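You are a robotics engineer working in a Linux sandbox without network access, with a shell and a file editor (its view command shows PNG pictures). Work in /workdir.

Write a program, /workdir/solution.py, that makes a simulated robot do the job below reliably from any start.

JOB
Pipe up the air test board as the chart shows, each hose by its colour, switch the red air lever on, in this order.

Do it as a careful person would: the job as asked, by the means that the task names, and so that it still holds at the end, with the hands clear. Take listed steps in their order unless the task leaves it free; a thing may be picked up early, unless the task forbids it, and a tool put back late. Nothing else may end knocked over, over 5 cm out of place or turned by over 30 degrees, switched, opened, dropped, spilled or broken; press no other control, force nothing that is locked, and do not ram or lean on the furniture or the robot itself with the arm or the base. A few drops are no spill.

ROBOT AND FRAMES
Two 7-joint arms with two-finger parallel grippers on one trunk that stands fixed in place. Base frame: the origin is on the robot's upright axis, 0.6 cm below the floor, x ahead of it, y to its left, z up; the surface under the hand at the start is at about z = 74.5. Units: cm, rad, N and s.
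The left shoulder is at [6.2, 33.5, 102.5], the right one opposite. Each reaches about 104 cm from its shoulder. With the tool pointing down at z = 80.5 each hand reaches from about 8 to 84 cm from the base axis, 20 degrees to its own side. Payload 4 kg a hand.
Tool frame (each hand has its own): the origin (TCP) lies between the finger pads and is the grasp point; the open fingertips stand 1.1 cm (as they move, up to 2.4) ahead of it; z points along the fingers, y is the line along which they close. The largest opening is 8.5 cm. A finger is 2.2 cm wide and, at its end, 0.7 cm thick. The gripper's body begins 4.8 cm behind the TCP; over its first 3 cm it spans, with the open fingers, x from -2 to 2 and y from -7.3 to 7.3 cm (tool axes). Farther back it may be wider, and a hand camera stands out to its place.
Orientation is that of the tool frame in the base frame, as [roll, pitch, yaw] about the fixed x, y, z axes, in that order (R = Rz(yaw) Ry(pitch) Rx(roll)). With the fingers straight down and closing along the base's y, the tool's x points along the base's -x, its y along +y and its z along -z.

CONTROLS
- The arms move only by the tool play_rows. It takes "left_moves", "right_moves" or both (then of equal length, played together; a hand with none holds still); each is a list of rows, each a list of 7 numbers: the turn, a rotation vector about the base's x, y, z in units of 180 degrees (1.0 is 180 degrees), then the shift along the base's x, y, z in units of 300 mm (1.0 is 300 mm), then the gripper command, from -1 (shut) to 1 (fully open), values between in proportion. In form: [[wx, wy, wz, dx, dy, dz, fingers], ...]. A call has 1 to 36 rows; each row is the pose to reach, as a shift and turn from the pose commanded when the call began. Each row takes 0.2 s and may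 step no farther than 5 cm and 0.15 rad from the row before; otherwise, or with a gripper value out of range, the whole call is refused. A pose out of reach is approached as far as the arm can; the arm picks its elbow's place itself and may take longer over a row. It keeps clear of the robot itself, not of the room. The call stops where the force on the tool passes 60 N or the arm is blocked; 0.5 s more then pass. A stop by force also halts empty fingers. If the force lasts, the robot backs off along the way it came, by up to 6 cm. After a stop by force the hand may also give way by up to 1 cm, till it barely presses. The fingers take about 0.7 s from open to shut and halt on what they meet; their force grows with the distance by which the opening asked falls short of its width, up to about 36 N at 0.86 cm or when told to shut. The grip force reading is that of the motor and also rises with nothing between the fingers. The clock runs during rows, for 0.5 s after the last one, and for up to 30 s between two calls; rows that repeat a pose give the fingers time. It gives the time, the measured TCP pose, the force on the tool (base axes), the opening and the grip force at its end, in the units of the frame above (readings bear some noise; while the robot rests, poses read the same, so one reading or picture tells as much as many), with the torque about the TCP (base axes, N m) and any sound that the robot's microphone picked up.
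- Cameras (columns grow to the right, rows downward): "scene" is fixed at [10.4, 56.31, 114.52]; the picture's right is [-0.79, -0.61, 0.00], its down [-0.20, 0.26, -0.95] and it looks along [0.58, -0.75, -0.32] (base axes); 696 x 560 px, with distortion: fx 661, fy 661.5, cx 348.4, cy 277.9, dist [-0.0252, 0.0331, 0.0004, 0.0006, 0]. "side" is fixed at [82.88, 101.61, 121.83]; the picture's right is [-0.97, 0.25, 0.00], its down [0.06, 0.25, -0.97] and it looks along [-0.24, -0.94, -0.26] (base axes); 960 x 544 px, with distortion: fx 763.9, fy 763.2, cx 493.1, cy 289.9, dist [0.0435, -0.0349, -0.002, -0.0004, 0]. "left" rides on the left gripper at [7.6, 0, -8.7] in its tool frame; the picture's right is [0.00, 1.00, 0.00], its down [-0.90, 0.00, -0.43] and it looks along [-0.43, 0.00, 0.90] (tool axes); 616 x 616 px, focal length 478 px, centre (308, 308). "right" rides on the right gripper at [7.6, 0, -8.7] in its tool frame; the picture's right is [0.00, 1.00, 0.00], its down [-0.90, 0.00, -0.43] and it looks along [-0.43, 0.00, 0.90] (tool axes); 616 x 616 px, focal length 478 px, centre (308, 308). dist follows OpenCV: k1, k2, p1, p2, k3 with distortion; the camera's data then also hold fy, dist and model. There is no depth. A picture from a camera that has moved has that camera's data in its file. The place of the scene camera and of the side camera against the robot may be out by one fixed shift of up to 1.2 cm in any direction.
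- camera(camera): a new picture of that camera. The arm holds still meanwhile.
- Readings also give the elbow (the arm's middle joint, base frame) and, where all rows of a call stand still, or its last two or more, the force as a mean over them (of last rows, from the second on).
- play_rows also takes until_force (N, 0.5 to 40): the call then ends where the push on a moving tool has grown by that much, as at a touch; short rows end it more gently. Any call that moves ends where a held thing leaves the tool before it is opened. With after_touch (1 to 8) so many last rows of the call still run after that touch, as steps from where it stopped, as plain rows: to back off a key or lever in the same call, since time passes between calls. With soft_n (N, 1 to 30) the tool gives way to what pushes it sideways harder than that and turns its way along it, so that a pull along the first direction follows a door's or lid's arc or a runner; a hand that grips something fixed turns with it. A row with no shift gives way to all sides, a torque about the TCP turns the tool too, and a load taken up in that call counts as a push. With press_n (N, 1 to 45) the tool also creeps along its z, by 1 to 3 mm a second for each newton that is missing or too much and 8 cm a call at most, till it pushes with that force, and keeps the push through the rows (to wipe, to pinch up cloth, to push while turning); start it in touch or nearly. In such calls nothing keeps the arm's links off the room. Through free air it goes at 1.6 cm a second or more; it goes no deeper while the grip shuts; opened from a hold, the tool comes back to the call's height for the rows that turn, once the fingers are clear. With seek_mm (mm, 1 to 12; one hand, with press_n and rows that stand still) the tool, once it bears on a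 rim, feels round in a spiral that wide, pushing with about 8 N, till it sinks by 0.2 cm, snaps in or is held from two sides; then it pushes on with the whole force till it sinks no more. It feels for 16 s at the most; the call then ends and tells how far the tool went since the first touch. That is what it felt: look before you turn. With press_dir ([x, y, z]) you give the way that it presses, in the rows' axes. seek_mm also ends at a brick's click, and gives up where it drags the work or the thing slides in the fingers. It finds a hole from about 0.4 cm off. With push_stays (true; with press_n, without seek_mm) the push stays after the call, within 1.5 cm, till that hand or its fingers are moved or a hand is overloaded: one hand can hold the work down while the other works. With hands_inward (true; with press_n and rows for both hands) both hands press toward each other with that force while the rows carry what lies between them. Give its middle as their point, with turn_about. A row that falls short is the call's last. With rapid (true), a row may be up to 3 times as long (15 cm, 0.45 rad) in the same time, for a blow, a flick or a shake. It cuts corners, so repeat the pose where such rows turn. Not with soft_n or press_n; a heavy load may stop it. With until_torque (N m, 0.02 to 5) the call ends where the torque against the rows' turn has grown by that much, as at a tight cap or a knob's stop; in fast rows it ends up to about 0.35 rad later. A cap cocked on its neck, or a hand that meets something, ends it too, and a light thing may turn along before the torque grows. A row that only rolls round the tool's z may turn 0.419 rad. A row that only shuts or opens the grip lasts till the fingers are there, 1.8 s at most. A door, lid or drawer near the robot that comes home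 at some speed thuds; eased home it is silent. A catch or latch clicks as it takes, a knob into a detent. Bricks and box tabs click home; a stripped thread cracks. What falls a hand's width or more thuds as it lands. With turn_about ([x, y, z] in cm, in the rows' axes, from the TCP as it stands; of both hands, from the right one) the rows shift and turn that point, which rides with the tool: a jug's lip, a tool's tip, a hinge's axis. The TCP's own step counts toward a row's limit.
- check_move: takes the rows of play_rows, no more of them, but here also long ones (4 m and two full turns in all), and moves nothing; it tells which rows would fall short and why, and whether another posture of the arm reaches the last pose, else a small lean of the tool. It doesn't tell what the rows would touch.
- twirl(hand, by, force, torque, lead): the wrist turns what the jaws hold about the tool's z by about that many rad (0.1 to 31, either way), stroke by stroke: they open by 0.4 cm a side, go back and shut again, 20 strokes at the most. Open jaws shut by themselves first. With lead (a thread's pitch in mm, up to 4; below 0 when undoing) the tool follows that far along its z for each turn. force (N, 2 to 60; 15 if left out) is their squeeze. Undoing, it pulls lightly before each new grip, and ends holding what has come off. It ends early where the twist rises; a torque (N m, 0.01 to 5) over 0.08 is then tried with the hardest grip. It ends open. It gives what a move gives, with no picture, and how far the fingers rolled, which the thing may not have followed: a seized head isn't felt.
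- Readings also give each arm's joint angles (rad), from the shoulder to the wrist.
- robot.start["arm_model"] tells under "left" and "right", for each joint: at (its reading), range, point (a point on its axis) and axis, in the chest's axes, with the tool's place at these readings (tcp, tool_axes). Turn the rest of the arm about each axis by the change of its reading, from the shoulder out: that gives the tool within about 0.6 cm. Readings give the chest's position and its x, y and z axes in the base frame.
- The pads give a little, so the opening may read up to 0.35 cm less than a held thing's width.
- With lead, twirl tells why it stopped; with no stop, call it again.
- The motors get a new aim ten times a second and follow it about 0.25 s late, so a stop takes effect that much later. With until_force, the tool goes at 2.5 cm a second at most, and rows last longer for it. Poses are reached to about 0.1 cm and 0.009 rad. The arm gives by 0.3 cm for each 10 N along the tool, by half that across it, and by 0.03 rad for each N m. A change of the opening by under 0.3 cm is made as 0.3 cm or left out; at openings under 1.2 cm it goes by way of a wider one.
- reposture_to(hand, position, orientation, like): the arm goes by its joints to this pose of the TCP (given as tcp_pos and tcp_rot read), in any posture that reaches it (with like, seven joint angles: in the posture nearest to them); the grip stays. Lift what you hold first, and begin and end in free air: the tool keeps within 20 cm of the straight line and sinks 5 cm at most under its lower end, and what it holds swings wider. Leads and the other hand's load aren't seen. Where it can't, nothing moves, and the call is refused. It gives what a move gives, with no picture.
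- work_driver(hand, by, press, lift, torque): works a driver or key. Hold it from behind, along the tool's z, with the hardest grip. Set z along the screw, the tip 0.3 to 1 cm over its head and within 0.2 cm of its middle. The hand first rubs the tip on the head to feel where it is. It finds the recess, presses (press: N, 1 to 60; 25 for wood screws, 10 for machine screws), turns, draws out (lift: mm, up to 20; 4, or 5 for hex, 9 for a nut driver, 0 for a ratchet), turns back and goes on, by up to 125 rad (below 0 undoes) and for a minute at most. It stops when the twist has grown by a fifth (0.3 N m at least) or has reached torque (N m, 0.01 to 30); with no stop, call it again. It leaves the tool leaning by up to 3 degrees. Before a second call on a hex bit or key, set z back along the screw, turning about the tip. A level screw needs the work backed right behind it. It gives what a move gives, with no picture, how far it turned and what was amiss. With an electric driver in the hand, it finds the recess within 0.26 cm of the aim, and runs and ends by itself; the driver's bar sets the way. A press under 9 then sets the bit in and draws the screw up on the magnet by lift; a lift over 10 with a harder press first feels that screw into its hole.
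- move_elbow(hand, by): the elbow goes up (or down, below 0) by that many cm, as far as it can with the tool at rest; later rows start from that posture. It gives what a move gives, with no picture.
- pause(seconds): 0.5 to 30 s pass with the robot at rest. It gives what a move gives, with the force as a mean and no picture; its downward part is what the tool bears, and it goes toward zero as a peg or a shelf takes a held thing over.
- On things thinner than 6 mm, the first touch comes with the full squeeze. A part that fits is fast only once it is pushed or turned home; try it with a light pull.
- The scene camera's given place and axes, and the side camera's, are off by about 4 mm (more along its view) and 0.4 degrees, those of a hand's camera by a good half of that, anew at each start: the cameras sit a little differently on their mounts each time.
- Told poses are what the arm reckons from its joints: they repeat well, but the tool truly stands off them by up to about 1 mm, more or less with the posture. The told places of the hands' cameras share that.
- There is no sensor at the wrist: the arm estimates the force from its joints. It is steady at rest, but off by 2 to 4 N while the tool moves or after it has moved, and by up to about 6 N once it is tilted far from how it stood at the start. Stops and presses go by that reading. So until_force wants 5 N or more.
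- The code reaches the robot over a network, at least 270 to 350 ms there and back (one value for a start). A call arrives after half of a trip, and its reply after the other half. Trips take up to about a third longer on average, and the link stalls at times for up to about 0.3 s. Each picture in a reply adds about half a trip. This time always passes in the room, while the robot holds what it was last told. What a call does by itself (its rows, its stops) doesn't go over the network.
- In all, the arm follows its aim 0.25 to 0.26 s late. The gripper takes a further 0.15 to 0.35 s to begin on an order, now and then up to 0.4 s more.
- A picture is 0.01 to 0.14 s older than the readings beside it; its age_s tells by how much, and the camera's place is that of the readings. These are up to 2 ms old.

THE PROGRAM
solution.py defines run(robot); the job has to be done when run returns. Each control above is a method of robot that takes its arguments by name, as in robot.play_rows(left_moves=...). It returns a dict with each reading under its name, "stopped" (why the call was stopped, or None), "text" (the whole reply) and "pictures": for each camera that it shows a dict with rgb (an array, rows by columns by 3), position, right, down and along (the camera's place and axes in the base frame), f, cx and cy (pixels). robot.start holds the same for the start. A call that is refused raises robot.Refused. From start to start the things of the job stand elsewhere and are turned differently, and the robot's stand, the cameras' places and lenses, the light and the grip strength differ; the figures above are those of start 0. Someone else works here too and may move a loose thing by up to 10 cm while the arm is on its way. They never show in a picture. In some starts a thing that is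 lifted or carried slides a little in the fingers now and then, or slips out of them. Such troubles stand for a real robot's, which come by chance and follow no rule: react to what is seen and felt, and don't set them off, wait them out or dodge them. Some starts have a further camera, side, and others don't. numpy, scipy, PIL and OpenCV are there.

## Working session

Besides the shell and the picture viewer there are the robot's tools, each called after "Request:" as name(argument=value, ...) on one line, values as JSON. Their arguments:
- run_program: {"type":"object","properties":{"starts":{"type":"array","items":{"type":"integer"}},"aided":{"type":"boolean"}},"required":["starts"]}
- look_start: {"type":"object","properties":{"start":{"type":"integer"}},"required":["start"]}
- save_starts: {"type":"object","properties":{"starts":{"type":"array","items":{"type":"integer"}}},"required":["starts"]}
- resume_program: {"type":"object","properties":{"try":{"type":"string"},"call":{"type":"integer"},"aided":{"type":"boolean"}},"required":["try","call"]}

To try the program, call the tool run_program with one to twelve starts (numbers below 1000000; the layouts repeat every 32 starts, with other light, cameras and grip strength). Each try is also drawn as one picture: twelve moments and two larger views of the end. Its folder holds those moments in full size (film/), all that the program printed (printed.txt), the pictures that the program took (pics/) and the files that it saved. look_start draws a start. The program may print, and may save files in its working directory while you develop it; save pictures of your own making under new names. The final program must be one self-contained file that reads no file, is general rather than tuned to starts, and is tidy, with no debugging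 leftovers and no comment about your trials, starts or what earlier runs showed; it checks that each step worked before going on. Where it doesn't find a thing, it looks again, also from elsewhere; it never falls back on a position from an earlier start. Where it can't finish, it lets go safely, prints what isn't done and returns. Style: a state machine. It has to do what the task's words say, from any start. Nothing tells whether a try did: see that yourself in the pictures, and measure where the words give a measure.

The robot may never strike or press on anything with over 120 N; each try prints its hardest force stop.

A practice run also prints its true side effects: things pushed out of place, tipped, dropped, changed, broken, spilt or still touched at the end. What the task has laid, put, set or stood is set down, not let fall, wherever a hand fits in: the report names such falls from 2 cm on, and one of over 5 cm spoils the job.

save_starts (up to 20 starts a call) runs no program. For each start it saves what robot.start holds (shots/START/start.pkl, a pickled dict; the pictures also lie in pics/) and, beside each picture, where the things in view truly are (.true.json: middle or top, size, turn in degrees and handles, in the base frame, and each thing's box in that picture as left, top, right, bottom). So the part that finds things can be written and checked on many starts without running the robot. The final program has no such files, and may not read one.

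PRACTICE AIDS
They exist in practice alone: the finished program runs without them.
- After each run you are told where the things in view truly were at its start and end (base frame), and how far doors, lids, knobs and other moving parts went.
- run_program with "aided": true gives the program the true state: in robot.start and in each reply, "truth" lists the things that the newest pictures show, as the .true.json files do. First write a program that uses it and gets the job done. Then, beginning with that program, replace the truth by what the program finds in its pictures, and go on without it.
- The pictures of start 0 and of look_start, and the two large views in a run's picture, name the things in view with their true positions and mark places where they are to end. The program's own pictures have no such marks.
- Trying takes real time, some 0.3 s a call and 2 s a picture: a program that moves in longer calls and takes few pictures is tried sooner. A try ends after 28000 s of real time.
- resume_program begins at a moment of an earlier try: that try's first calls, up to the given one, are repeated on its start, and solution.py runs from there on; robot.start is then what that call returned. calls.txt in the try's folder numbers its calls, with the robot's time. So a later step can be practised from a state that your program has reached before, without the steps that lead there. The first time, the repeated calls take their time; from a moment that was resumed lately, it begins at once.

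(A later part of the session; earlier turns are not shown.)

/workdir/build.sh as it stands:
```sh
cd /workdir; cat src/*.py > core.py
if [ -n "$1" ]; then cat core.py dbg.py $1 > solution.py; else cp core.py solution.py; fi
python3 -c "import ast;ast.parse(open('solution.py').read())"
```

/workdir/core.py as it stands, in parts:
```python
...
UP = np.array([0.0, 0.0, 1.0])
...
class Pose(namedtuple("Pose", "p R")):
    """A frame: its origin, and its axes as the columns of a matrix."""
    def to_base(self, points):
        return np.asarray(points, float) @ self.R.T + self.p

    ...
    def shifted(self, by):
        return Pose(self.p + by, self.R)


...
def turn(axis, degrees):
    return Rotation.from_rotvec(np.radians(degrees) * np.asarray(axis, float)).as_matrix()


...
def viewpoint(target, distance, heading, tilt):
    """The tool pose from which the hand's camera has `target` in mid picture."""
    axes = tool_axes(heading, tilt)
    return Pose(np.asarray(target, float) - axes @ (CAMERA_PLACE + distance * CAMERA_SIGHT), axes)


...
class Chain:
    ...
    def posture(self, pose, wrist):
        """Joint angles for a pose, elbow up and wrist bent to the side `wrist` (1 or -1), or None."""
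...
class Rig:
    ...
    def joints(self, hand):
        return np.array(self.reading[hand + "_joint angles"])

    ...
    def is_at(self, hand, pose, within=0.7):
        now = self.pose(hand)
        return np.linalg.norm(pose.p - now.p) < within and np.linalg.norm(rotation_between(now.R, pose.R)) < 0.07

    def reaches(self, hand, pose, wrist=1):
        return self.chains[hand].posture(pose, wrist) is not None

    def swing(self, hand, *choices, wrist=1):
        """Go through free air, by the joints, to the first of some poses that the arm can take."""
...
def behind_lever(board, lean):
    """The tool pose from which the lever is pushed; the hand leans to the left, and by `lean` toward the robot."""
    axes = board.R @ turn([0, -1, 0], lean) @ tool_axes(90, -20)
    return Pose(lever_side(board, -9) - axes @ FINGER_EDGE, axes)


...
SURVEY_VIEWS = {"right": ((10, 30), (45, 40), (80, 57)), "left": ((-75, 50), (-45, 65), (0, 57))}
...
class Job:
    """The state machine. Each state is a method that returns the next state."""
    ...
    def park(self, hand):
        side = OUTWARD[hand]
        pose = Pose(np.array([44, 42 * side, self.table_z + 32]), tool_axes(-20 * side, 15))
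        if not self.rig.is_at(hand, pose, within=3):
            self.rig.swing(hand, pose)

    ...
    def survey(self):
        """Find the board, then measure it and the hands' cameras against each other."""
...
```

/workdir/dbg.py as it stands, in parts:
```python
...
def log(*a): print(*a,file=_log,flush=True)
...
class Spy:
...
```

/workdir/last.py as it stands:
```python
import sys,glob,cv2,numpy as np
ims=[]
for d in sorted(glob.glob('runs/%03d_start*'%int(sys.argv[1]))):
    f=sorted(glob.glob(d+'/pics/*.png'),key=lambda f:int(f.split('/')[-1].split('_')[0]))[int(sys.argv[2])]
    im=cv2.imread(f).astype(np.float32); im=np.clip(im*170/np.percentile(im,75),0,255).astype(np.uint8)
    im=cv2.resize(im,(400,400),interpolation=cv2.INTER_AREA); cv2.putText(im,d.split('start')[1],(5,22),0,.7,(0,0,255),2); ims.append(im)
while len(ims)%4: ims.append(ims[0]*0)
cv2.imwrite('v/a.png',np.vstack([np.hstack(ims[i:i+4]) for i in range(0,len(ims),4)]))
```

View /workdir/v/a.png

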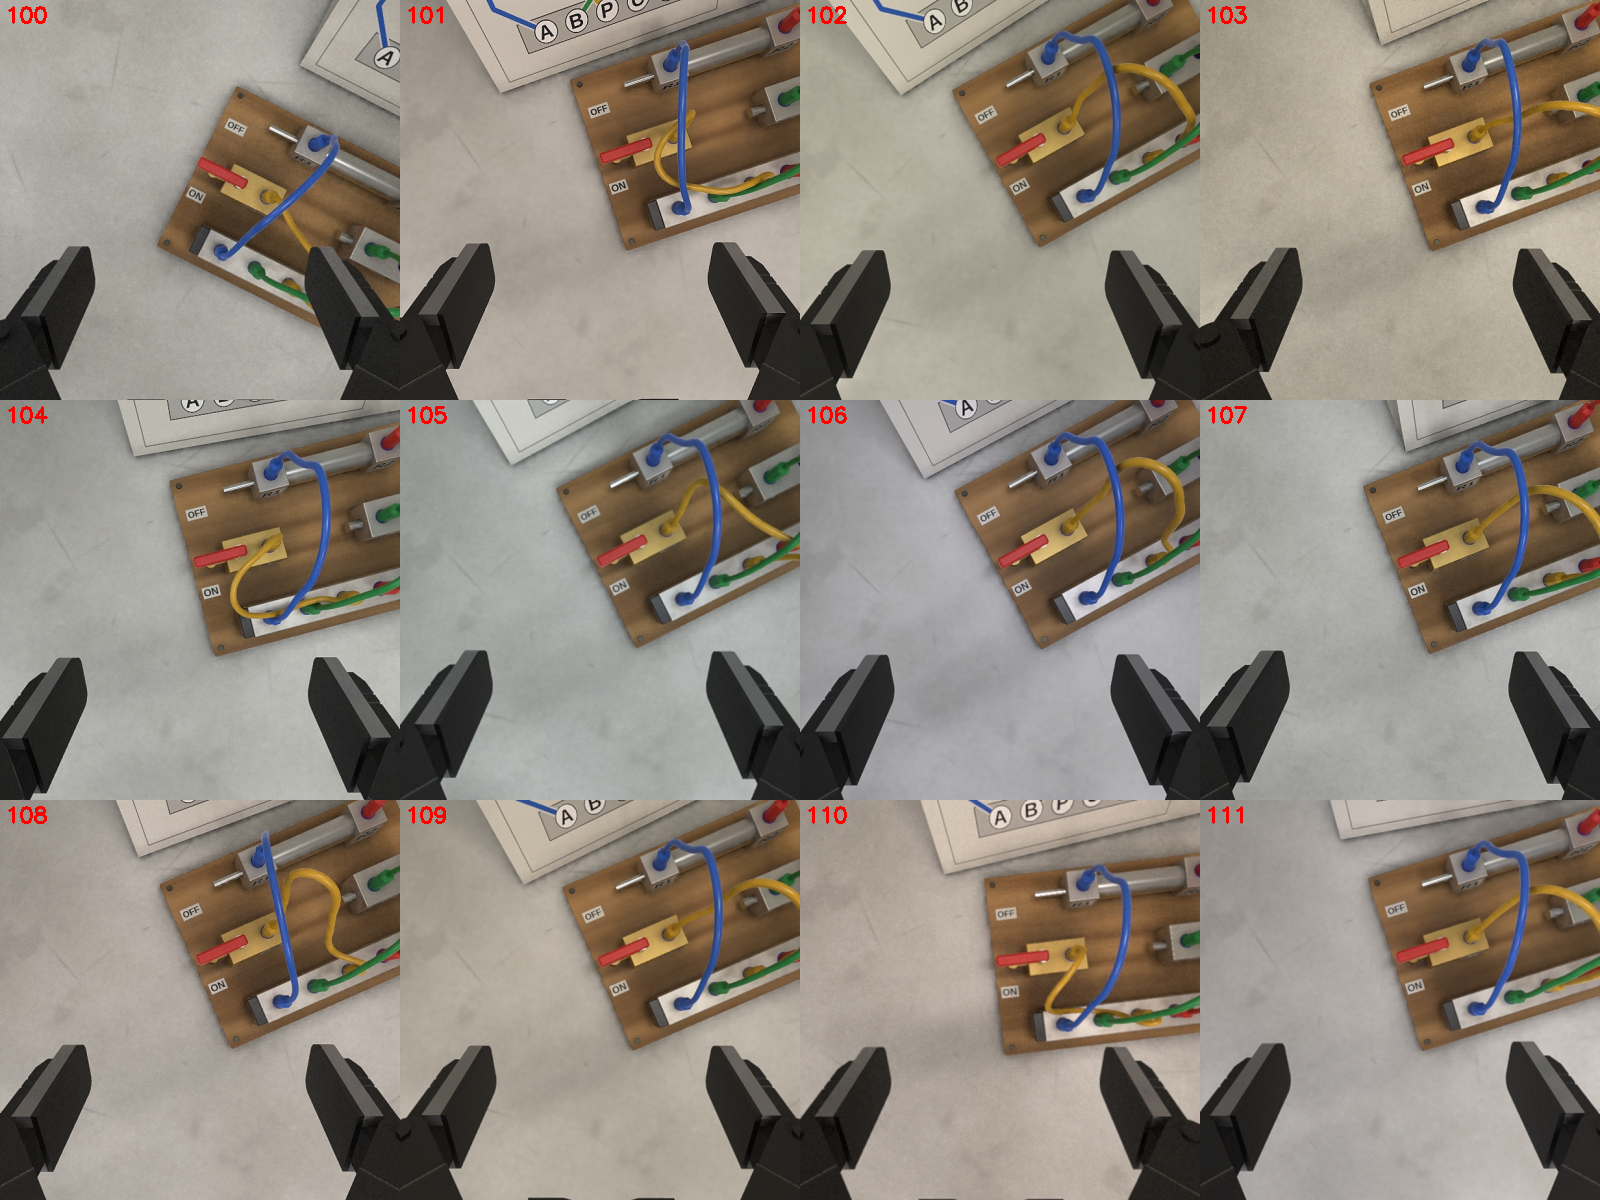

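Request:
run_program(starts=[112,113,114,115,116,117,118,119,120,121,122,123])

```text
start 112: the program ran to its end; ended at 1377 s after 603 calls; force stops 0; side effects: none; picture: runs/022_start112/film.png
truly, at the start (base frame, cm): yellow hose middle [51.1, 21.5, 74.4]; yellow hose plug middle [44.0, 21.1, 74.5], turned -96.0 degrees; yellow hose plug middle [43.4, 15.5, 74.5], turned -95.0 degrees; blue hose middle [73.7, 32.5, 74.3]; blue hose plug middle [67.0, 39.1, 74.5], turned -117.0 degrees; blue hose plug middle [64.4, 34.1, 74.5], turned -117.0 degrees; green hose middle [58.7, 41.8, 74.3]; green hose plug middle [53.1, 49.4, 74.5], turned -127.0 degrees; green hose plug middle [49.8, 44.9, 74.5], turned -127.0 degrees; red hose middle [55.5, -14.6, 74.3]; red hose plug middle [46.0, -13.4, 74.5], turned -76.0 degrees; red hose plug middle [47.3, -18.9, 74.5], turned -76.0 degrees; black hose middle [71.4, -22.4, 74.3]; black hose plug middle [62.6, -25.8, 74.5], turned -52.0 degrees; black hose plug middle [66.1, -30.2, 74.5], turned -52.0 degrees; red air lever middle [65.3, 15.3, 79.9], turned to 0.0 degrees (shut 0.0, open 90.0)
truly, at the end (base frame, cm): yellow hose middle [62.7, 8.0, 86.6]; yellow hose plug middle [63.5, 11.6, 79.2], turned -151.0 degrees; yellow hose plug middle [55.6, 4.7, 79.3], turned -148.0 degrees; blue hose middle [63.5, 11.1, 87.4]; blue hose plug middle [55.6, 13.5, 79.3], turned 43.0 degrees; blue hose plug middle [71.6, 9.3, 79.2], turned -35.0 degrees; green hose middle [59.3, 3.3, 87.8]; green hose plug middle [63.7, -2.0, 79.2], turned 131.0 degrees; green hose plug middle [55.6, 9.1, 79.3], turned 159.0 degrees; red hose middle [63.8, -2.0, 87.4]; red hose plug middle [55.7, 0.3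, 79.2], turned 18.0 degrees; red hose plug middle [71.7, -4.7, 79.2], turned 6.0 degrees; black hose middle [59.8, -4.9, 88.2]; black hose plug middle [55.7, -4.1, 79.2], turned -1.0 degrees; black hose plug middle [63.7, -6.4, 79.2], turned -3.0 degrees; red air lever middle [63.5, 17.0, 79.9], turned to 90.0 degrees (shut 0.0, open 90.0)
truly, parts that move: red air lever turns from 0 (shut) to 90 (open) degrees: 0 at the start, 0 to 90 on the way, 90 at the end
carry: a move was stopped (stopped in row 7 (left hand): the held thing left the tool; the commanded pose is now the measured one)
hold_out: the free plug does not show
pick: a move was stopped (stopped in row 5 (left hand): the held thing left the tool; the commanded pose is now the measured one)
All hoses are piped up and the air is on.

start 113: the program ran to its end; ended at 1236 s after 541 calls; force stops 0; side effects: none; picture: runs/022_start113/film.png
truly, at the start (base frame, cm): yellow hose middle [48.7, 14.9, 75.3]; yellow hose plug middle [40.0, 13.0, 75.3], turned -68.0 degrees; yellow hose plug middle [42.1, 7.8, 75.3], turned -67.0 degrees; blue hose middle [59.2, 24.2, 75.0]; blue hose plug middle [50.0, 26.3, 75.3], turned -85.0 degrees; blue hose plug middle [50.5, 20.7, 75.3], turned -85.0 degrees; green hose middle [66.4, 34.5, 75.0]; green hose plug middle [58.5, 39.5, 75.3], turned -106.0 degrees; green hose plug middle [57.0, 34.1, 75.3], turned -106.0 degrees; red hose middle [51.7, -31.5, 75.0]; red hose plug middle [45.4, -24.6, 75.3], turned -122.0 degrees; red hose plug middle [42.4, -29.3, 75.3], turned -122.0 degrees; black hose middle [57.5, -42.2, 75.0]; black hose plug middle [50.8, -35.6, 75.3], turned -117.0 degrees; black hose plug middle [48.2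, -40.6, 75.3], turned -118.0 degrees; red air lever middle [62.8, 6.6, 80.7], turned to 0.0 degrees (shut 0.0, open 90.0)
truly, at the end (base frame, cm): yellow hose middle [57.7, -0.3, 88.7]; yellow hose plug middle [60.9, 2.9, 80.0], turned -154.0 degrees; yellow hose plug middle [52.9, -3.8, 80.0], turned -114.0 degrees; blue hose middle [60.8, 2.4, 88.2]; blue hose plug middle [68.9, 0.5, 80.0], turned -177.0 degrees; blue hose plug middle [53.0, 5.0, 80.0], turned -151.0 degrees; green hose middle [56.5, -5.2, 88.5]; green hose plug middle [60.8, -10.7, 80.0], turned 129.0 degrees; green hose plug middle [52.9, 0.6, 80.0], turned 147.0 degrees; red hose middle [60.6, -10.6, 88.1]; red hose plug middle [52.8, -8.2, 80.0], turned 12.0 degrees; red hose plug middle [68.7, -13.5, 80.0], turned 3.0 degrees; black hose middle [56.8, -13.5, 88.9]; black hose plug middle [52.7, -12.6, 80.0], turned 6.0 degrees; black hose plug middle [60.7, -15.1, 80.0], turned -1.0 degrees; red air lever middle [61.0, 8.4, 80.7], turned to 90.0 degrees (shut 0.0, open 90.0)
truly, parts that move: red air lever turns from 0 (shut) to 90 (open) degrees: 0 at the start, 0 to 90 on the way, 90 at the end
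All hoses are piped up and the air is on.

start 114: the program ran to its end; ended at 1184 s after 526 calls; force stops 0; side effects: none; picture: runs/022_start114/film.png
truly, at the start (base frame, cm): yellow hose middle [60.6, 9.6, 74.1]; yellow hose plug middle [52.5, 11.4, 74.3], turned -100.0 degrees; yellow hose plug middle [51.5, 5.9, 74.3], turned -99.0 degrees; blue hose middle [61.8, 21.7, 74.1]; blue hose plug middle [52.4, 21.8, 74.3], turned -73.0 degrees; blue hose plug middle [54.0, 16.5, 74.3], turned -73.0 degrees; green hose middle [83.0, 33.1, 74.1]; green hose plug middle [74.3, 36.6, 74.3], turned -95.0 degrees; green hose plug middle [73.9, 31.0, 74.3], turned -95.0 degrees; red hose middle [60.8, -32.3, 74.1]; red hose plug middle [52.7, -27.4, 74.3], turned -104.0 degrees; red hose plug middle [51.4, -32.8, 74.3], turned -104.0 degrees; black hose middle [63.7, -51.3, 74.1]; black hose plug middle [58.0, -43.8, 74.3], turned -126.0 degrees; black hose plug middle [54.7, -48.4, 74.3], turned -126.0 degrees; red air lever middle [70.6, -0.4, 79.7], turned to 0.0 degrees (shut 0.0, open 90.0)
truly, at the end (base frame, cm): yellow hose middle [65.2, -6.2, 87.4]; yellow hose plug middle [68.2, -3.7, 79.0], turned -163.0 degrees; yellow hose plug middle [59.1, -8.9, 79.0], turned -111.0 degrees; blue hose middle [68.0, -4.1, 87.2]; blue hose plug middle [75.6, -7.5, 79.0], turned 171.0 degrees; blue hose plug middle [60.7, -0.3, 79.0], turned -178.0 degrees; green hose middle [62.3, -10.9, 87.5]; green hose plug middle [65.7, -17.1, 79.1], turned 94.0 degrees; green hose plug middle [59.9, -4.6, 79.0], turned 118.0 degrees; red hose middle [65.6, -17.0, 87.2]; red hose plug middle [58.3, -13.3, 79.0], turned 8.0 degrees; red hose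 plug middle [73.1, -21.2, 79.0], turned -11.0 degrees; black hose middle [61.3, -19.2, 88.0]; black hose plug middle [57.5, -17.6, 79.0], turned 6.0 degrees; black hose plug middle [64.9, -21.4, 79.0], turned -10.0 degrees; red air lever middle [69.2, 1.7, 79.7], turned to 90.0 degrees (shut 0.0, open 90.0)
truly, parts that move: red air lever turns from 0 (shut) to 90 (open) degrees: 0 at the start, 0 to 90 on the way, 90 at the end
All hoses are piped up and the air is on.

start 115: the program ran to its end; ended at 1637 s after 728 calls; force stops 0; side effects: none; picture: runs/022_start115/film.png
truly, at the start (base frame, cm): yellow hose middle [48.0, 12.5, 75.4]; yellow hose plug middle [42.7, 12.8, 74.9], turned -110.0 degrees; yellow hose plug middle [40.8, 7.5, 74.9], turned -110.0 degrees; blue hose middle [56.3, 30.6, 74.6]; blue hose plug middle [47.1, 28.7, 74.9], turned -61.0 degrees; blue hose plug middle [49.9, 23.8, 74.9], turned -61.0 degrees; green hose middle [55.5, 46.6, 74.6]; green hose plug middle [46.8, 43.1, 74.9], turned -51.0 degrees; green hose plug middle [50.3, 38.8, 74.9], turned -51.0 degrees; red hose middle [53.8, -17.7, 75.6]; red hose plug middle [44.2, -16.7, 74.9], turned -70.0 degrees; red hose plug middle [46.1, -22.0, 74.9], turned -70.0 degrees; black hose middle [54.3, -37.7, 74.6]; black hose plug middle [47.6, -31.1, 74.9], turned -117.0 degrees; black hose plug middle [45.0, -36.1, 74.9], turned -117.0 degrees; red air lever middle [62.3, 7.8, 80.3], turned to 0.0 degrees (shut 0.0, open 90.0)
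truly, at the end (base frame, cm): yellow hose middle [56.4, 4.5, 84.2]; yellow hose plug middle [60.6, 4.1, 79.6], turned -109.0 degrees; yellow hose plug middle [52.7, -2.9, 79.6], turned -58.0 degrees; blue hose middle [60.5, 3.5, 87.8]; blue hose plug middle [68.6, 1.9, 79.6], turned -175.0 degrees; blue hose plug middle [52.5, 5.9, 79.6], turned -150.0 degrees; green hose middle [56.3, -4.2, 88.1]; green hose plug middle [60.8, -9.5, 79.6], turned 128.0 degrees; green hose plug middle [52.6, 1.5, 79.6], turned 149.0 degrees; red hose middle [61.1, -10.8, 87.5]; red hose plug middle [52.8, -7.3, 79.6], turned 14.0 degrees; red hose plug middle [68.9, -12.1, 79.6], turned -7.0 degrees; black hose middle [56.9, -12.5, 88.5]; black hose plug middle [52.9, -11.7, 79.6], turned 7.0 degrees; black hose plug middle [60.9, -13.9, 79.6], turned 1.0 degrees; red air lever middle [60.5, 9.6, 80.3], turned to 90.0 degrees (shut 0.0, open 90.0)
truly, parts that move: red air lever turns from 0 (shut) to 90 (open) degrees: 0 at the start, 0 to 90 on the way, 90 at the end
take: the free plug is not where it was seen
hold_out: the free plug does not show
hold_out: the free plug does not show
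hold_out: the free plug does not show
carry: a move was stopped (stopped in row 7 (right hand): the held thing left the tool; the commanded pose is now the measured one)
plug_in: the right hand fell short of its aim
All hoses are piped up and the air is on.

start 116: the program ran to its end; ended at 1268 s after 589 calls; force stops 0; side effects: none; picture: runs/022_start116/film.png
truly, at the start (base frame, cm): yellow hose middle [73.4, 7.3, 74.2]; yellow hose plug middle [65.6, 10.5, 74.5], turned -86.0 degrees; yellow hose plug middle [66.0, 4.9, 74.5], turned -87.0 degrees; blue hose middle [54.1, 9.3, 74.2]; blue hose plug middle [47.4, 15.9, 74.5], turned -118.0 degrees; blue hose plug middle [44.8, 11.0, 74.5], turned -118.0 degrees; green hose middle [72.4, 33.0, 74.2]; green hose plug middle [63.0, 33.4, 74.5], turned -76.0 degrees; green hose plug middle [64.4, 28.0, 74.5], turned -76.0 degrees; red hose middle [54.5, -33.4, 74.2]; red hose plug middle [44.9, -31.2, 74.5], turned -68.0 degrees; red hose plug middle [47.0, -36.4, 74.5], turned -68.0 degrees; black hose middle [57.5, -47.8, 74.2]; black hose plug middle [48.5, -45.3, 74.5], turned -89.0 degrees; black hose plug middle [48.7, -50.9, 74.5], turned -89.0 degrees; red air lever middle [66.1, -5.8, 79.9], turned to 0.0 degrees (shut 0.0, open 90.0)
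truly, at the end (base frame, cm): yellow hose middle [59.7, -13.5, 87.0]; yellow hose plug middle [64.2, -9.4, 79.2], turned -166.0 degrees; yellow hose plug middle [55.9, -15.8, 79.2], turned -126.0 degrees; blue hose middle [64.1, -9.9, 87.4]; blue hose plug middle [72.0, -12.2, 79.2], turned -180.0 degrees; blue hose plug middle [56.3, -7.0, 79.2], turned -173.0 degrees; green hose middle [59.5, -17.4, 87.7]; green hose plug middle [63.5, -23.0, 79.2], turned 127.0 degrees; green hose plug middle [56.1, -11.5, 79.2], turned 135.0 degrees; red hose middle [64.4, -23.3, 86.8]; red hose plug middle [55.6, -20.2, 79.2], turned 3.0 degrees; red hose plug middle [71.3, -26.1, 79.2], turned -4.0 degrees; black hose middle [59.4, -25.7, 88.1]; black hose plug middle [55.4, -24.6, 79.2], turned -3.0 degrees; black hose plug middle [63.3, -27.4, 79.2], turned -4.0 degrees; red air lever middle [64.4, -4.0, 79.9], turned to 90.0 degrees (shut 0.0, open 90.0)
truly, parts that move: red air lever turns from 0 (shut) to 90 (open) degrees: 0 at the start, 0 to 90 on the way, 90 at the end
switch_on: a pose is out of the left hand's reach
All hoses are piped up and the air is on.

start 117: the program ran to its end; ended at 1197 s after 529 calls; force stops 0; side effects: none; picture: runs/022_start117/film.png
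truly, at the start (base frame, cm): yellow hose middle [54.7, 7.2, 73.7]; yellow hose plug middle [45.9, 7.5, 74.0], turned -84.0 degrees; yellow hose plug middle [46.5, 1.9, 74.0], turned -84.0 degrees; blue hose middle [52.5, 16.3, 73.7]; blue hose plug middle [43.9, 19.9, 74.0], turned -95.0 degrees; blue hose plug middle [43.4, 14.3, 74.0], turned -95.0 degrees; green hose middle [55.9, 26.5, 73.7]; green hose plug middle [49.8, 33.6, 74.0], turned -122.0 degrees; green hose plug middle [46.8, 28.8, 74.0], turned -122.0 degrees; red hose middle [51.8, -30.1, 73.7]; red hose plug middle [41.9, -29.8, 74.0], turned -58.0 degrees; red hose plug middle [44.9, -34.5, 74.0], turned -58.0 degrees; black hose middle [68.6, -52.0, 73.7]; black hose plug middle [60.9, -46.5, 74.0], turned -109.0 degrees; black hose plug middle [59.1, -51.8, 74.0], turned -109.0 degrees; red air lever middle [65.8, -1.3, 79.4], turned to 0.0 degrees (shut 0.0, open 90.0)
truly, at the end (base frame, cm): yellow hose middle [61.4, -8.3, 87.3]; yellow hose plug middle [64.1, -5.0, 78.7], turned -152.0 degrees; yellow hose plug middle [56.3, -12.0, 78.7], turned -104.0 degrees; blue hose middle [64.0, -5.5, 86.9]; blue hose plug middle [72.2, -7.1, 78.7], turned -177.0 degrees; blue hose plug middle [56.1, -3.2, 78.7], turned -166.0 degrees; green hose middle [60.0, -13.2, 87.3]; green hose plug middle [64.4, -18.6, 78.7], turned 130.0 degrees; green hose plug middle [56.2, -7.6, 78.7], turned 139.0 degrees; red hose middle [65.1, -18.8, 86.6]; red hose plug middle [56.4, -16.4, 78.7], turned 2.0 degrees; red hose plug middle [72.5, -21.1, 78.7], turned -1.0 degrees; black hose middle [60.6, -21.5, 87.6]; black hose plug middle [56.5, -20.8, 78.7], turned 14.0 degrees; black hose plug middle [64.5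, -23.0, 78.7], turned 5.0 degrees; red air lever middle [64.0, 0.5, 79.4], turned to 90.0 degrees (shut 0.0, open 90.0)
truly, parts that move: red air lever turns from 0 (shut) to 90 (open) degrees: 0 at the start, 0 to 90 on the way, 90 at the end
All hoses are piped up and the air is on.

start 118: the program ran to its end; ended at 1244 s after 543 calls; force stops 0; side effects: none; picture: runs/022_start118/film.png
truly, at the start (base frame, cm): yellow hose middle [59.0, 9.1, 73.9]; yellow hose plug middle [49.9, 10.2, 74.1], turned -78.0 degrees; yellow hose plug middle [50.5, 4.6, 74.1], turned -78.0 degrees; blue hose middle [60.2, 24.3, 73.9]; blue hose plug middle [50.9, 23.0, 74.1], turned -65.0 degrees; blue hose plug middle [53.2, 17.9, 74.1], turned -65.0 degrees; green hose middle [62.5, 35.7, 73.9]; green hose plug middle [53.2, 34.3, 74.1], turned -64.0 degrees; green hose plug middle [55.6, 29.2, 74.1], turned -64.0 degrees; red hose middle [62.9, -29.5, 73.9]; red hose plug middle [53.1, -29.7, 74.1], turned -62.0 degrees; red hose plug middle [55.7, -34.6, 74.1], turned -62.0 degrees; black hose middle [69.7, -42.9, 73.9]; black hose plug middle [60.3, -42.3, 74.1], turned -77.0 degrees; black hose plug middle [61.6, -47.8, 74.1], turned -77.0 degrees; red air lever middle [70.4, 0.7, 79.5], turned to 0.0 degrees (shut 0.0, open 90.0)
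truly, at the end (base frame, cm): yellow hose middle [65.9, -7.5, 87.6]; yellow hose plug middle [69.1, -3.2, 78.9], turned -152.0 degrees; yellow hose plug middle [61.9, -10.9, 78.9], turned -117.0 degrees; blue hose middle [69.0, -3.6, 87.0]; blue hose plug middle [77.3, -4.6, 78.9], turned -172.0 degrees; blue hose plug middle [60.9, -2.1, 78.9], turned -162.0 degrees; green hose middle [65.5, -12.0, 87.4]; green hose plug middle [70.6, -16.7, 78.9], turned 135.0 degrees; green hose plug middle [61.4, -6.5, 78.9], turned 162.0 degrees; red hose middle [71.2, -16.9, 86.9]; red hose plug middle [62.4, -15.3, 78.9], turned 10.0 degrees; red hose plug middle [78.9, -18.5, 78.9], turned -2.0 degrees; black hose middle [67.1, -20.0, 87.8]; black hose plug middle [62.9, -19.6, 78.9], turned 7.0 degrees; black hose plug middle [71.2, -21.1, 78.9], turned 9.0 degrees; red air lever middle [68.4, 2.2, 79.5], turned to 90.0 degrees (shut 0.0, open 90.0)
truly, parts that move: red air lever turns from 0 (shut) to 90 (open) degrees: 0 at the start, 0 to 90 on the way, 90 at the end
All hoses are piped up and the air is on.

start 119: the program ran to its end; ended at 1205 s after 528 calls; force stops 0; side effects: none; picture: runs/022_start119/film.png
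truly, at the start (base frame, cm): yellow hose middle [56.6, -3.4, 79.8]; yellow hose plug middle [50.3, -0.2, 75.6], turned -94.0 degrees; yellow hose plug middle [49.9, -5.8, 75.6], turned -94.0 degrees; blue hose middle [78.1, 16.8, 75.3]; blue hose plug middle [69.8, 21.2, 75.6], turned -101.0 degrees; blue hose plug middle [68.8, 15.7, 75.6], turned -101.0 degrees; green hose middle [57.8, 25.0, 75.3]; green hose plug middle [50.4, 30.8, 75.6], turned -111.0 degrees; green hose plug middle [48.4, 25.6, 75.6], turned -111.0 degrees; red hose middle [55.9, -34.4, 75.3]; red hose plug middle [47.0, -30.8, 75.6], turned -96.0 degrees; red hose plug middle [46.9, -36.2, 75.6], turned -97.0 degrees; black hose middle [64.5, -57.3, 75.3]; black hose plug middle [60.4, -48.8, 75.6], turned -137.0 degrees; black hose plug middle [56.3, -52.7, 75.6], turned -137.0 degrees; red air lever middle [68.2, -5.0, 81.0], turned to 0.0 degrees (shut 0.0, open 90.0)
truly, at the end (base frame, cm): yellow hose middle [61.2, -6.7, 83.1]; yellow hose plug middle [65.8, -8.4, 80.3], turned -123.0 degrees; yellow hose plug middle [56.8, -13.7, 80.3], turned -172.0 degrees; blue hose middle [65.7, -8.8, 88.5]; blue hose plug middle [73.3, -12.0, 80.3], turned 172.0 degrees; blue hose plug middle [58.3, -5.0, 80.3], turned 178.0 degrees; green hose middle [60.2, -15.6, 88.8]; green hose plug middle [63.5, -21.8, 80.3], turned 119.0 degrees; green hose plug middle [57.5, -9.4, 80.3], turned 129.0 degrees; red hose middle [63.5, -21.7, 88.5]; red hose plug middle [56.1, -18.0, 80.3], turned 3.0 degrees; red hose plug middle [70.9, -25.8, 80.3], turned -10.0 degrees; black hose middle [59.1, -24.0, 89.2]; black hose plug middle [55.3, -22.4, 80.3], turned 3.0 degrees; black hose plug middle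 [62.8, -26.1, 80.3], turned -9.0 degrees; red air lever middle [66.8, -2.9, 81.0], turned to 90.0 degrees (shut 0.0, open 90.0)
truly, parts that move: red air lever turns from 0 (shut) to 90 (open) degrees: 0 at the start, 0 to 90 on the way, 90 at the end
All hoses are piped up and the air is on.

start 120: the program ran to its end; ended at 1321 s after 573 calls; force stops 0; side effects: none; picture: runs/022_start120/film.png
truly, at the start (base frame, cm): yellow hose middle [56.6, 22.0, 74.2]; yellow hose plug middle [47.7, 19.9, 74.4], turned -64.0 degrees; yellow hose plug middle [50.1, 14.9, 74.4], turned -64.0 degrees; blue hose middle [71.4, 32.2, 74.2]; blue hose plug middle [64.0, 38.0, 74.4], turned -111.0 degrees; blue hose plug middle [62.0, 32.7, 74.4], turned -111.0 degrees; green hose middle [68.8, 51.8, 74.2]; green hose plug middle [59.5, 51.3, 74.4], turned -70.0 degrees; green hose plug middle [61.4, 46.0, 74.4], turned -70.0 degrees; red hose middle [76.2, -17.8, 74.2]; red hose plug middle [66.8, -17.3, 74.4], turned -76.0 degrees; red hose plug middle [68.1, -22.7, 74.4], turned -76.0 degrees; black hose middle [66.1, -24.6, 74.2]; black hose plug middle [56.7, -22.7, 74.4], turned -55.0 degrees; black hose plug middle [59.9, -27.3, 74.4], turned -54.0 degrees; red air lever middle [68.7, 12.8, 79.8], turned to 0.0 degrees (shut 0.0, open 90.0)
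truly, at the end (base frame, cm): yellow hose middle [63.9, 5.4, 87.9]; yellow hose plug middle [67.0, 9.0, 79.1], turned -152.0 degrees; yellow hose plug middle [59.3, 2.0, 79.1], turned -109.0 degrees; blue hose middle [67.0, 8.5, 87.3]; blue hose plug middle [75.1, 7.0, 79.1], turned -177.0 degrees; blue hose plug middle [59.0, 10.8, 79.1], turned -147.0 degrees; green hose middle [62.8, 0.6, 87.6]; green hose plug middle [67.5, -4.6, 79.1], turned 124.0 degrees; green hose plug middle [59.1, 6.4, 79.1], turned 167.0 degrees; red hose middle [67.5, -5.1, 87.3]; red hose plug middle [75.5, -7.0, 79.1], turned -171.0 degrees; red hose plug middle [59.4, -2.4, 79.1], turned -146.0 degrees; black hose middle [64.1, -11.0, 85.3]; black hose plug middle [59.5, -6.8, 79.1], turned 2.0 degrees; black hose plug middle [67.6, -9.0, 79.1], turned -132.0 degrees; red air lever middle [66.8, 14.5, 79.8], turned to 90.0 degrees (shut 0.0, open 90.0)
truly, parts that move: red air lever turns from 0 (shut) to 90 (open) degrees: 0 at the start, 0 to 90 on the way, 90 at the end
carry: the left hand has lost its hold
All hoses are piped up and the air is on.

start 121: the program ran to its end; ended at 1210 s after 541 calls; force stops 0; side effects: none; picture: runs/022_start121/film.png
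truly, at the start (base frame, cm): yellow hose middle [77.7, 21.8, 74.4]; yellow hose plug middle [69.1, 23.6, 74.6], turned -83.0 degrees; yellow hose plug middle [69.8, 18.0, 74.6], turned -83.0 degrees; blue hose middle [60.2, 29.4, 74.4]; blue hose plug middle [50.8, 27.3, 74.6], turned -61.0 degrees; blue hose plug middle [54.1, 22.4, 74.6], turned -60.0 degrees; green hose middle [59.5, 32.7, 74.9]; green hose plug middle [54.4, 40.1, 74.7], turned -128.0 degrees; green hose plug middle [52.2, 38.1, 74.7], turned -142.0 degrees; red hose middle [67.7, -25.6, 74.4]; red hose plug middle [58.4, -24.3, 74.6], turned -80.0 degrees; red hose plug middle [59.3, -29.8, 74.6], turned -80.0 degrees; black hose middle [83.2, -38.1, 74.4]; black hose plug middle [74.3, -35.1, 74.6], turned -91.0 degrees; black hose plug middle [74.1, -40.7, 74.6], turned -91.0 degrees; red air lever middle [70.1, 7.9, 80.0], turned to 0.0 degrees (shut 0.0, open 90.0)
truly, at the end (base frame, cm): yellow hose middle [66.4, -0.9, 87.6]; yellow hose plug middle [69.1, 4.0, 79.3], turned -164.0 degrees; yellow hose plug middle [62.6, -4.2, 79.3], turned -116.0 degrees; blue hose middle [69.1, 3.5, 87.5]; blue hose plug middle [77.4, 3.3, 79.3], turned -177.0 degrees; blue hose plug middle [60.9, 4.4, 79.3], turned -160.0 degrees; green hose middle [66.4, -4.8, 87.9]; green hose plug middle [71.7, -9.4, 79.3], turned 139.0 degrees; green hose plug middle [61.7, 0.1, 79.3], turned 166.0 degrees; red hose middle [71.7, -9.4, 87.5]; red hose plug middle [63.4, -8.6, 79.3], turned 15.0 degrees; red hose plug middle [80.1, -10.5, 79.3], turned 2.0 degrees; black hose middle [68.5, -12.8, 88.2]; black hose plug middle [64.2, -12.9, 79.3], turned -13.0 degrees; black hose plug middle [72.5, -13.7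, 79.3], turned 0.0 degrees; red air lever middle [68.0, 9.3, 80.0], turned to 90.0 degrees (shut 0.0, open 90.0)
truly, parts that move: red air lever turns from 0 (shut) to 90 (open) degrees: 0 at the start, 0 to 90 on the way, 90 at the end
All hoses are piped up and the air is on.

start 122: the program ran to its end; ended at 1255 s after 570 calls; force stops 0; side effects: none; picture: runs/022_start122/film.png
truly, at the start (base frame, cm): yellow hose middle [73.4, 18.7, 74.3]; yellow hose plug middle [64.8, 22.5, 74.5], turned -97.0 degrees; yellow hose plug middle [64.2, 17.0, 74.5], turned -97.0 degrees; blue hose middle [64.1, 26.8, 74.3]; blue hose plug middle [54.9, 28.7, 74.5], turned -84.0 degrees; blue hose plug middle [55.4, 23.1, 74.5], turned -84.0 degrees; green hose middle [71.2, 37.1, 74.3]; green hose plug middle [62.0, 38.6, 74.5], turned -82.0 degrees; green hose plug middle [62.7, 33.0, 74.5], turned -82.0 degrees; red hose middle [59.6, -22.3, 74.3]; red hose plug middle [53.2, -15.0, 74.5], turned -99.0 degrees; red hose plug middle [52.3, -20.5, 74.5], turned -99.0 degrees; black hose middle [79.5, -31.5, 74.3]; black hose plug middle [70.2, -30.4, 74.5], turned -80.0 degrees; black hose plug middle [71.1, -35.9, 74.5], turned -80.0 degrees; red air lever middle [69.7, 7.2, 79.9], turned to 0.0 degrees (shut 0.0, open 90.0)
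truly, at the end (base frame, cm): yellow hose middle [65.1, -1.0, 88.0]; yellow hose plug middle [68.3, 3.3, 79.2], turned -156.0 degrees; yellow hose plug middle [61.1, -4.3, 79.2], turned -115.0 degrees; blue hose middle [68.2, 2.9, 87.4]; blue hose plug middle [76.5, 1.9, 79.2], turned -174.0 degrees; blue hose plug middle [60.1, 4.4, 79.2], turned -162.0 degrees; green hose middle [64.8, -5.3, 87.8]; green hose plug middle [69.8, -10.2, 79.2], turned 147.0 degrees; green hose plug middle [60.6, 0.1, 79.2], turned 171.0 degrees; red hose middle [70.8, -10.4, 86.7]; red hose plug middle [61.6, -8.7, 79.2], turned 24.0 degrees; red hose plug middle [78.0, -12.0, 79.2], turned 5.0 degrees; black hose middle [66.2, -13.6, 88.1]; black hose plug middle [62.1, -13.1, 79.2], turned 18.0 degrees; black hose plug middle [70.3, -14.5, 79.2], turned -30.0 degrees; red air lever middle [67.7, 8.8, 79.9], turned to 90.0 degrees (shut 0.0, open 90.0)
truly, parts that move: red air lever turns from 0 (shut) to 90 (open) degrees: 0 at the start, 0 to 90 on the way, 90 at the end
hold_out: the left hand has lost its hold
All hoses are piped up and the air is on.

start 123: the program ran to its end; ended at 1603 s after 713 calls; force stops 0; side effects: none; picture: runs/022_start123/film.png
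truly, at the start (base frame, cm): yellow hose middle [48.2, 2.3, 76.0]; yellow hose plug middle [40.1, 5.6, 74.1], turned -94.0 degrees; yellow hose plug middle [39.7, 0.0, 74.0], turned -94.0 degrees; blue hose middle [57.5, 15.4, 73.8]; blue hose plug middle [49.8, 21.0, 74.1], turned -108.0 degrees; blue hose plug middle [48.1, 15.5, 74.0], turned -109.0 degrees; green hose middle [47.8, 21.0, 73.8]; green hose plug middle [38.5, 19.8, 74.0], turned -65.0 degrees; green hose plug middle [40.9, 14.7, 74.0], turned -66.0 degrees; red hose middle [47.8, -26.7, 74.4]; red hose plug middle [39.1, -24.8, 74.0], turned -50.0 degrees; red hose plug middle [42.7, -29.1, 74.0], turned -49.0 degrees; black hose middle [48.7, -47.1, 73.8]; black hose plug middle [42.9, -39.7, 74.0], turned -125.0 degrees; black hose plug middle [39.7, -44.3, 74.0], turned -125.0 degrees; red air lever middle [62.6, -0.6, 79.4], turned to 0.0 degrees (shut 0.0, open 90.0)
truly, at the end (base frame, cm): yellow hose middle [56.9, -7.2, 87.4]; yellow hose plug middle [61.0, -4.4, 78.8], turned -132.0 degrees; yellow hose plug middle [53.3, -11.5, 78.8], turned -112.0 degrees; blue hose middle [61.0, -4.3, 86.9]; blue hose plug middle [69.1, -6.2, 78.8], turned -172.0 degrees; blue hose plug middle [52.9, -2.7, 78.8], turned -165.0 degrees; green hose middle [56.3, -12.9, 87.2]; green hose plug middle [61.6, -17.9, 78.8], turned 141.0 degrees; green hose plug middle [53.1, -7.1, 78.8], turned 141.0 degrees; red hose middle [61.9, -19.5, 83.6]; red hose plug middle [53.6, -15.9, 78.8], turned -21.0 degrees; red hose plug middle [69.7, -20.2, 78.8], turned -167.0 degrees; black hose middle [57.9, -20.9, 87.7]; black hose plug middle [53.8, -20.3, 78.8], turned 14.0 degrees; black hose plug middle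 [61.9, -22.3, 78.8], turned 5.0 degrees; red air lever middle [60.7, 1.1, 79.4], turned to 90.0 degrees (shut 0.0, open 90.0)
truly, parts that move: red air lever turns from 0 (shut) to 90 (open) degrees: 0 at the start, 0 to 90 on the way, 90 at the end
carry: the right hand has lost its hold
line_up: the right hand has lost its hold
let_go: the left hand has lost its hold
plug_in: the plug did not go home in port D
All hoses are piped up and the air is on.
```

```bash
cd /workdir && md5sum solution.py runs/021_start100/solution.py runs/022_start123/solution.py; python3 last.py 22 -7; tail -95 runs/022_start116/calls.txt | awk '{printf "%s:%s:%s ", $1,$2,substr($4,1,4)}'; echo; ls runs/022_start116/pics | grep png | tail -5; ls runs | tail -2
```

```text
6c914bbffc93d2b0b8626f230bc7805e  solution.py
6c914bbffc93d2b0b8626f230bc7805e  runs/021_start100/solution.py
6c914bbffc93d2b0b8626f230bc7805e  runs/022_start123/solution.py
493:1032.7:play 494:1034.3:play 495:1036.3:play 496:1038.1:play 497:1039.5:play 498:1041.0:play 499:1042.4:play 500:1044.6:play 501:1046.5:play 502:1047.9:play 503:1049.3:play 504:1050.8:play 505:1052.8:play 506:1054.6:play 507:1056.1:play 508:1057.5:play 509:1058.9:play 510:1061.2:play 511:1063.0:play 512:1064.4:play 513:1065.8:play 514:1067.2:play 515:1068.6:play 516:1070.0:play 517:1071.4:play 518:1073.0:play 519:1074.9:play 520:1076.7:play 521:1081.7:play 522:1090.1:repo 523:1092.3:play 524:1099.9:repo 525:1100.2:came 526:1106.4:repo 527:1106.7:came 528:1109.9:repo 529:1110.2:came 530:1115.3:repo 531:1117.3:play 532:1126.3:repo 533:1126.6:came 534:1133.0:repo 535:1133.3:came 536:1140.2:repo 537:1140.6:came 538:1144.4:paus 539:1146.6:play 540:1148.4:play 541:1149.4:play 542:1151.0:play 543:1155.2:play 544:1156.6:play 545:1164.7:repo 546:1168.5:repo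 547:1168.8:came 548:1175.0:repo 549:1175.3:came 550:1178.4:repo 551:1178.8:came 552:1184.0:repo 553:1186.0:play 554:1193.7:repo 555:1194.0:came 556:1200.4:repo 557:1200.7:came 558:1204.3:play 559:1204.6:came 560:1215.5:repo 561:1217.8:play 562:1222.2:play 563:1223.5:play 564:1225.0:play 565:1226.4:play 566:1227.9:play 567:1229.3:play 568:1230.7:play 569:1232.2:play 570:1233.6:play 571:1235.0:play 572:1236.4:play 573:1237.8:play 574:1239.4:play 575:1240.9:play 576:1242.3:play 577:1243.7:play 578:1245.6:play 579:1247.2:play 580:1248.8:play 581:1250.2:play 582:1252.6:play 583:1255.4:play 584:1257.8:play 585:1261.8:repo 586:1262.2:came 587:1267.8:repo 
607_right.png
611_left.png
614_left.png
617_left.png
644_left.png
022_start122
022_start123
```

View /workdir/v/a.png

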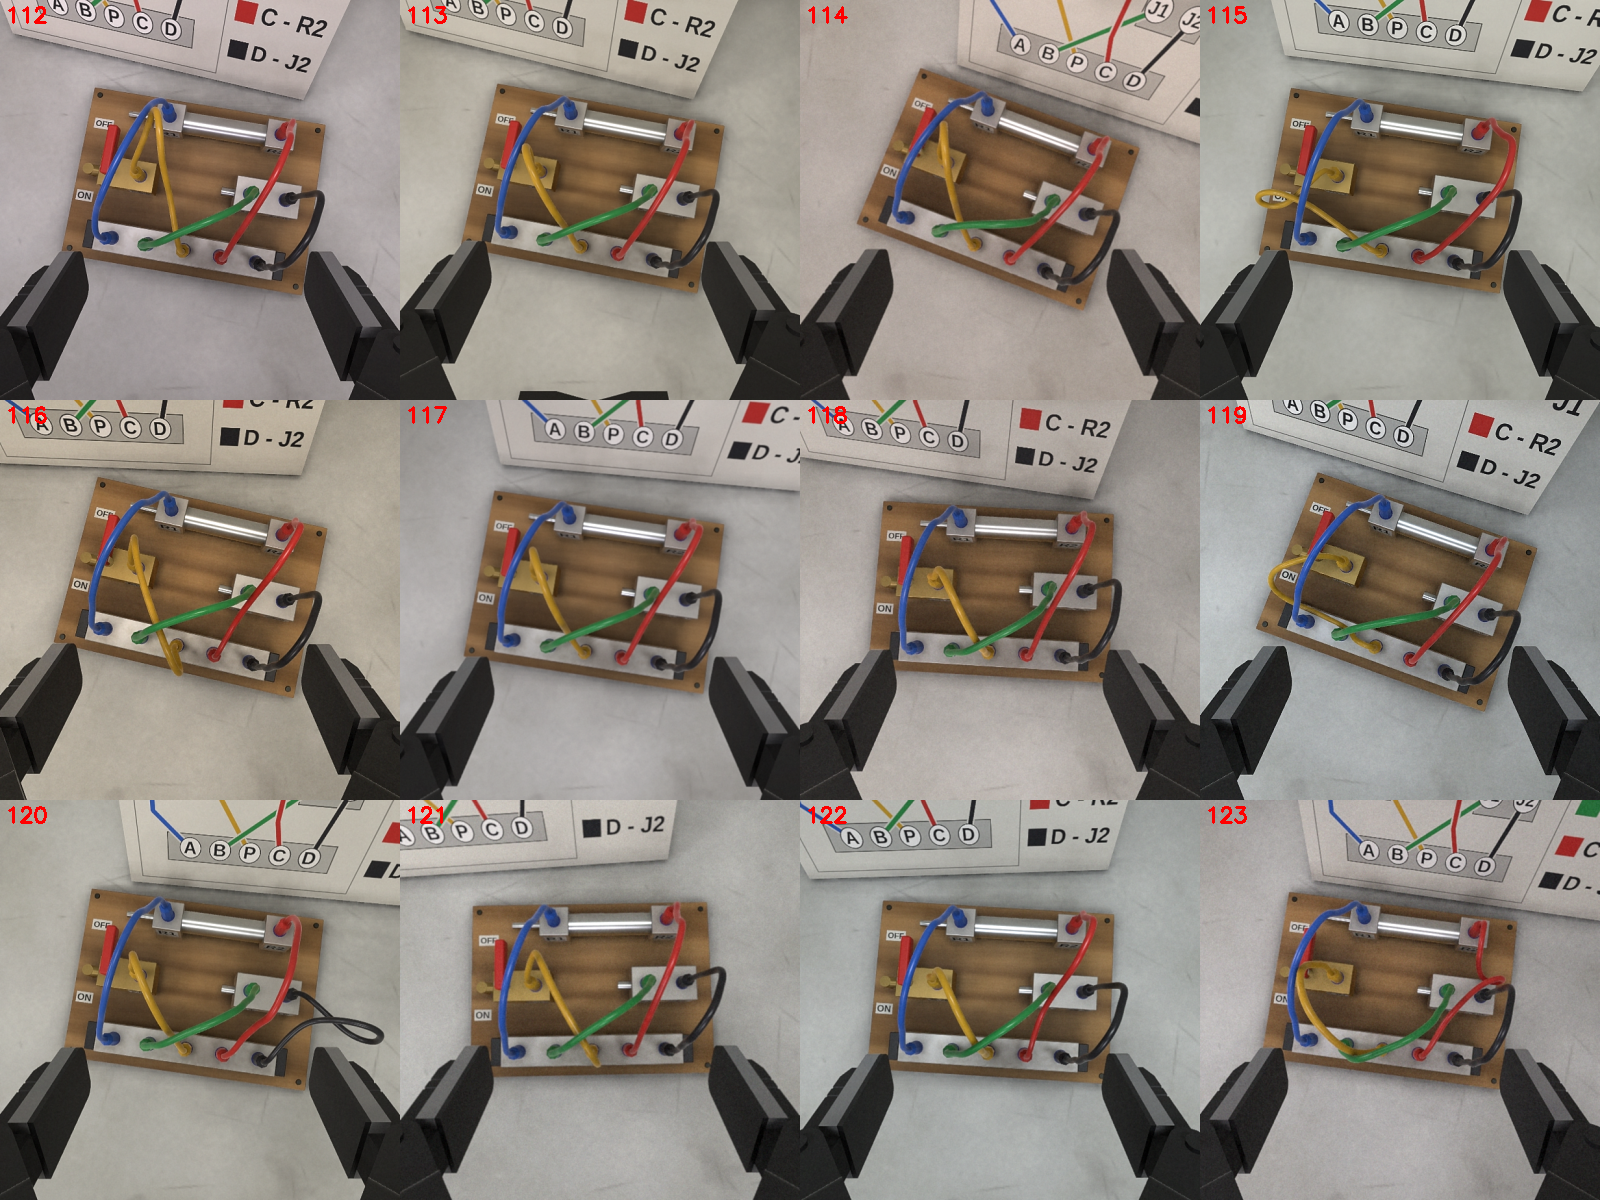

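```bash
cd /workdir && cat > e7.py <<'EOF'

def run(robot):
    job=Job(Spy(robot)); rig=job.rig
    job.survey(); real=job.board; rng=np.random.default_rng(int(abs(real.p[1])*1000)); out=[]; why=set()
    for trial in range(12):
        board=real if trial==0 else Pose(real.p+[*rng.uniform(-3,3,2),0],turn(UP,rng.uniform(-6,6))@real.R)
        for heading,tilt in SURVEY_VIEWS['left']:
            rig.swing('left',*(viewpoint(board.to_base([6,-1,0]),38,heading+a,tilt-s) for s in (0,15) for a in (0,-15,15,-30,30)),wrist=-1)
        for lean in (0,10,20,30):
            behind=behind_lever(board,lean)
            way=(behind.shifted(board.R@[-12,8,20]),behind.shifted(-5*behind.R[:,2]),behind)
            if all(rig.reaches('left',p) for p in way): break
        res=''
        for pose in (way[0],way[0].shifted(8*UP),way[0].shifted(board.R@[0,12,4])):
            q=rig.chains['left'].posture(pose,1)
            if q is None: res+='n'; continue
            q0=rig.joints('left')
            try:
                rig.reading=rig.robot.reposture_to(hand='left',position=pose.p.tolist(),like=q.tolist(),orientation=Rotation.from_matrix(pose.R).as_euler('xyz').tolist())
                res+='Y' if rig.is_at('left',pose) and rig.joints('left')[5]>0 else '?'; break
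            except robot.Refused as e:
                res+='x'; why.add(str(e)[:200]); log('REF',q0,q,rig.pose('left').p,pose.p)
        try: job.park('left')
        except Setback: res+='P'
        out.append(res)
    print(out,why)
EOF
sh build.sh e7.py
```

```text
(no output)
```

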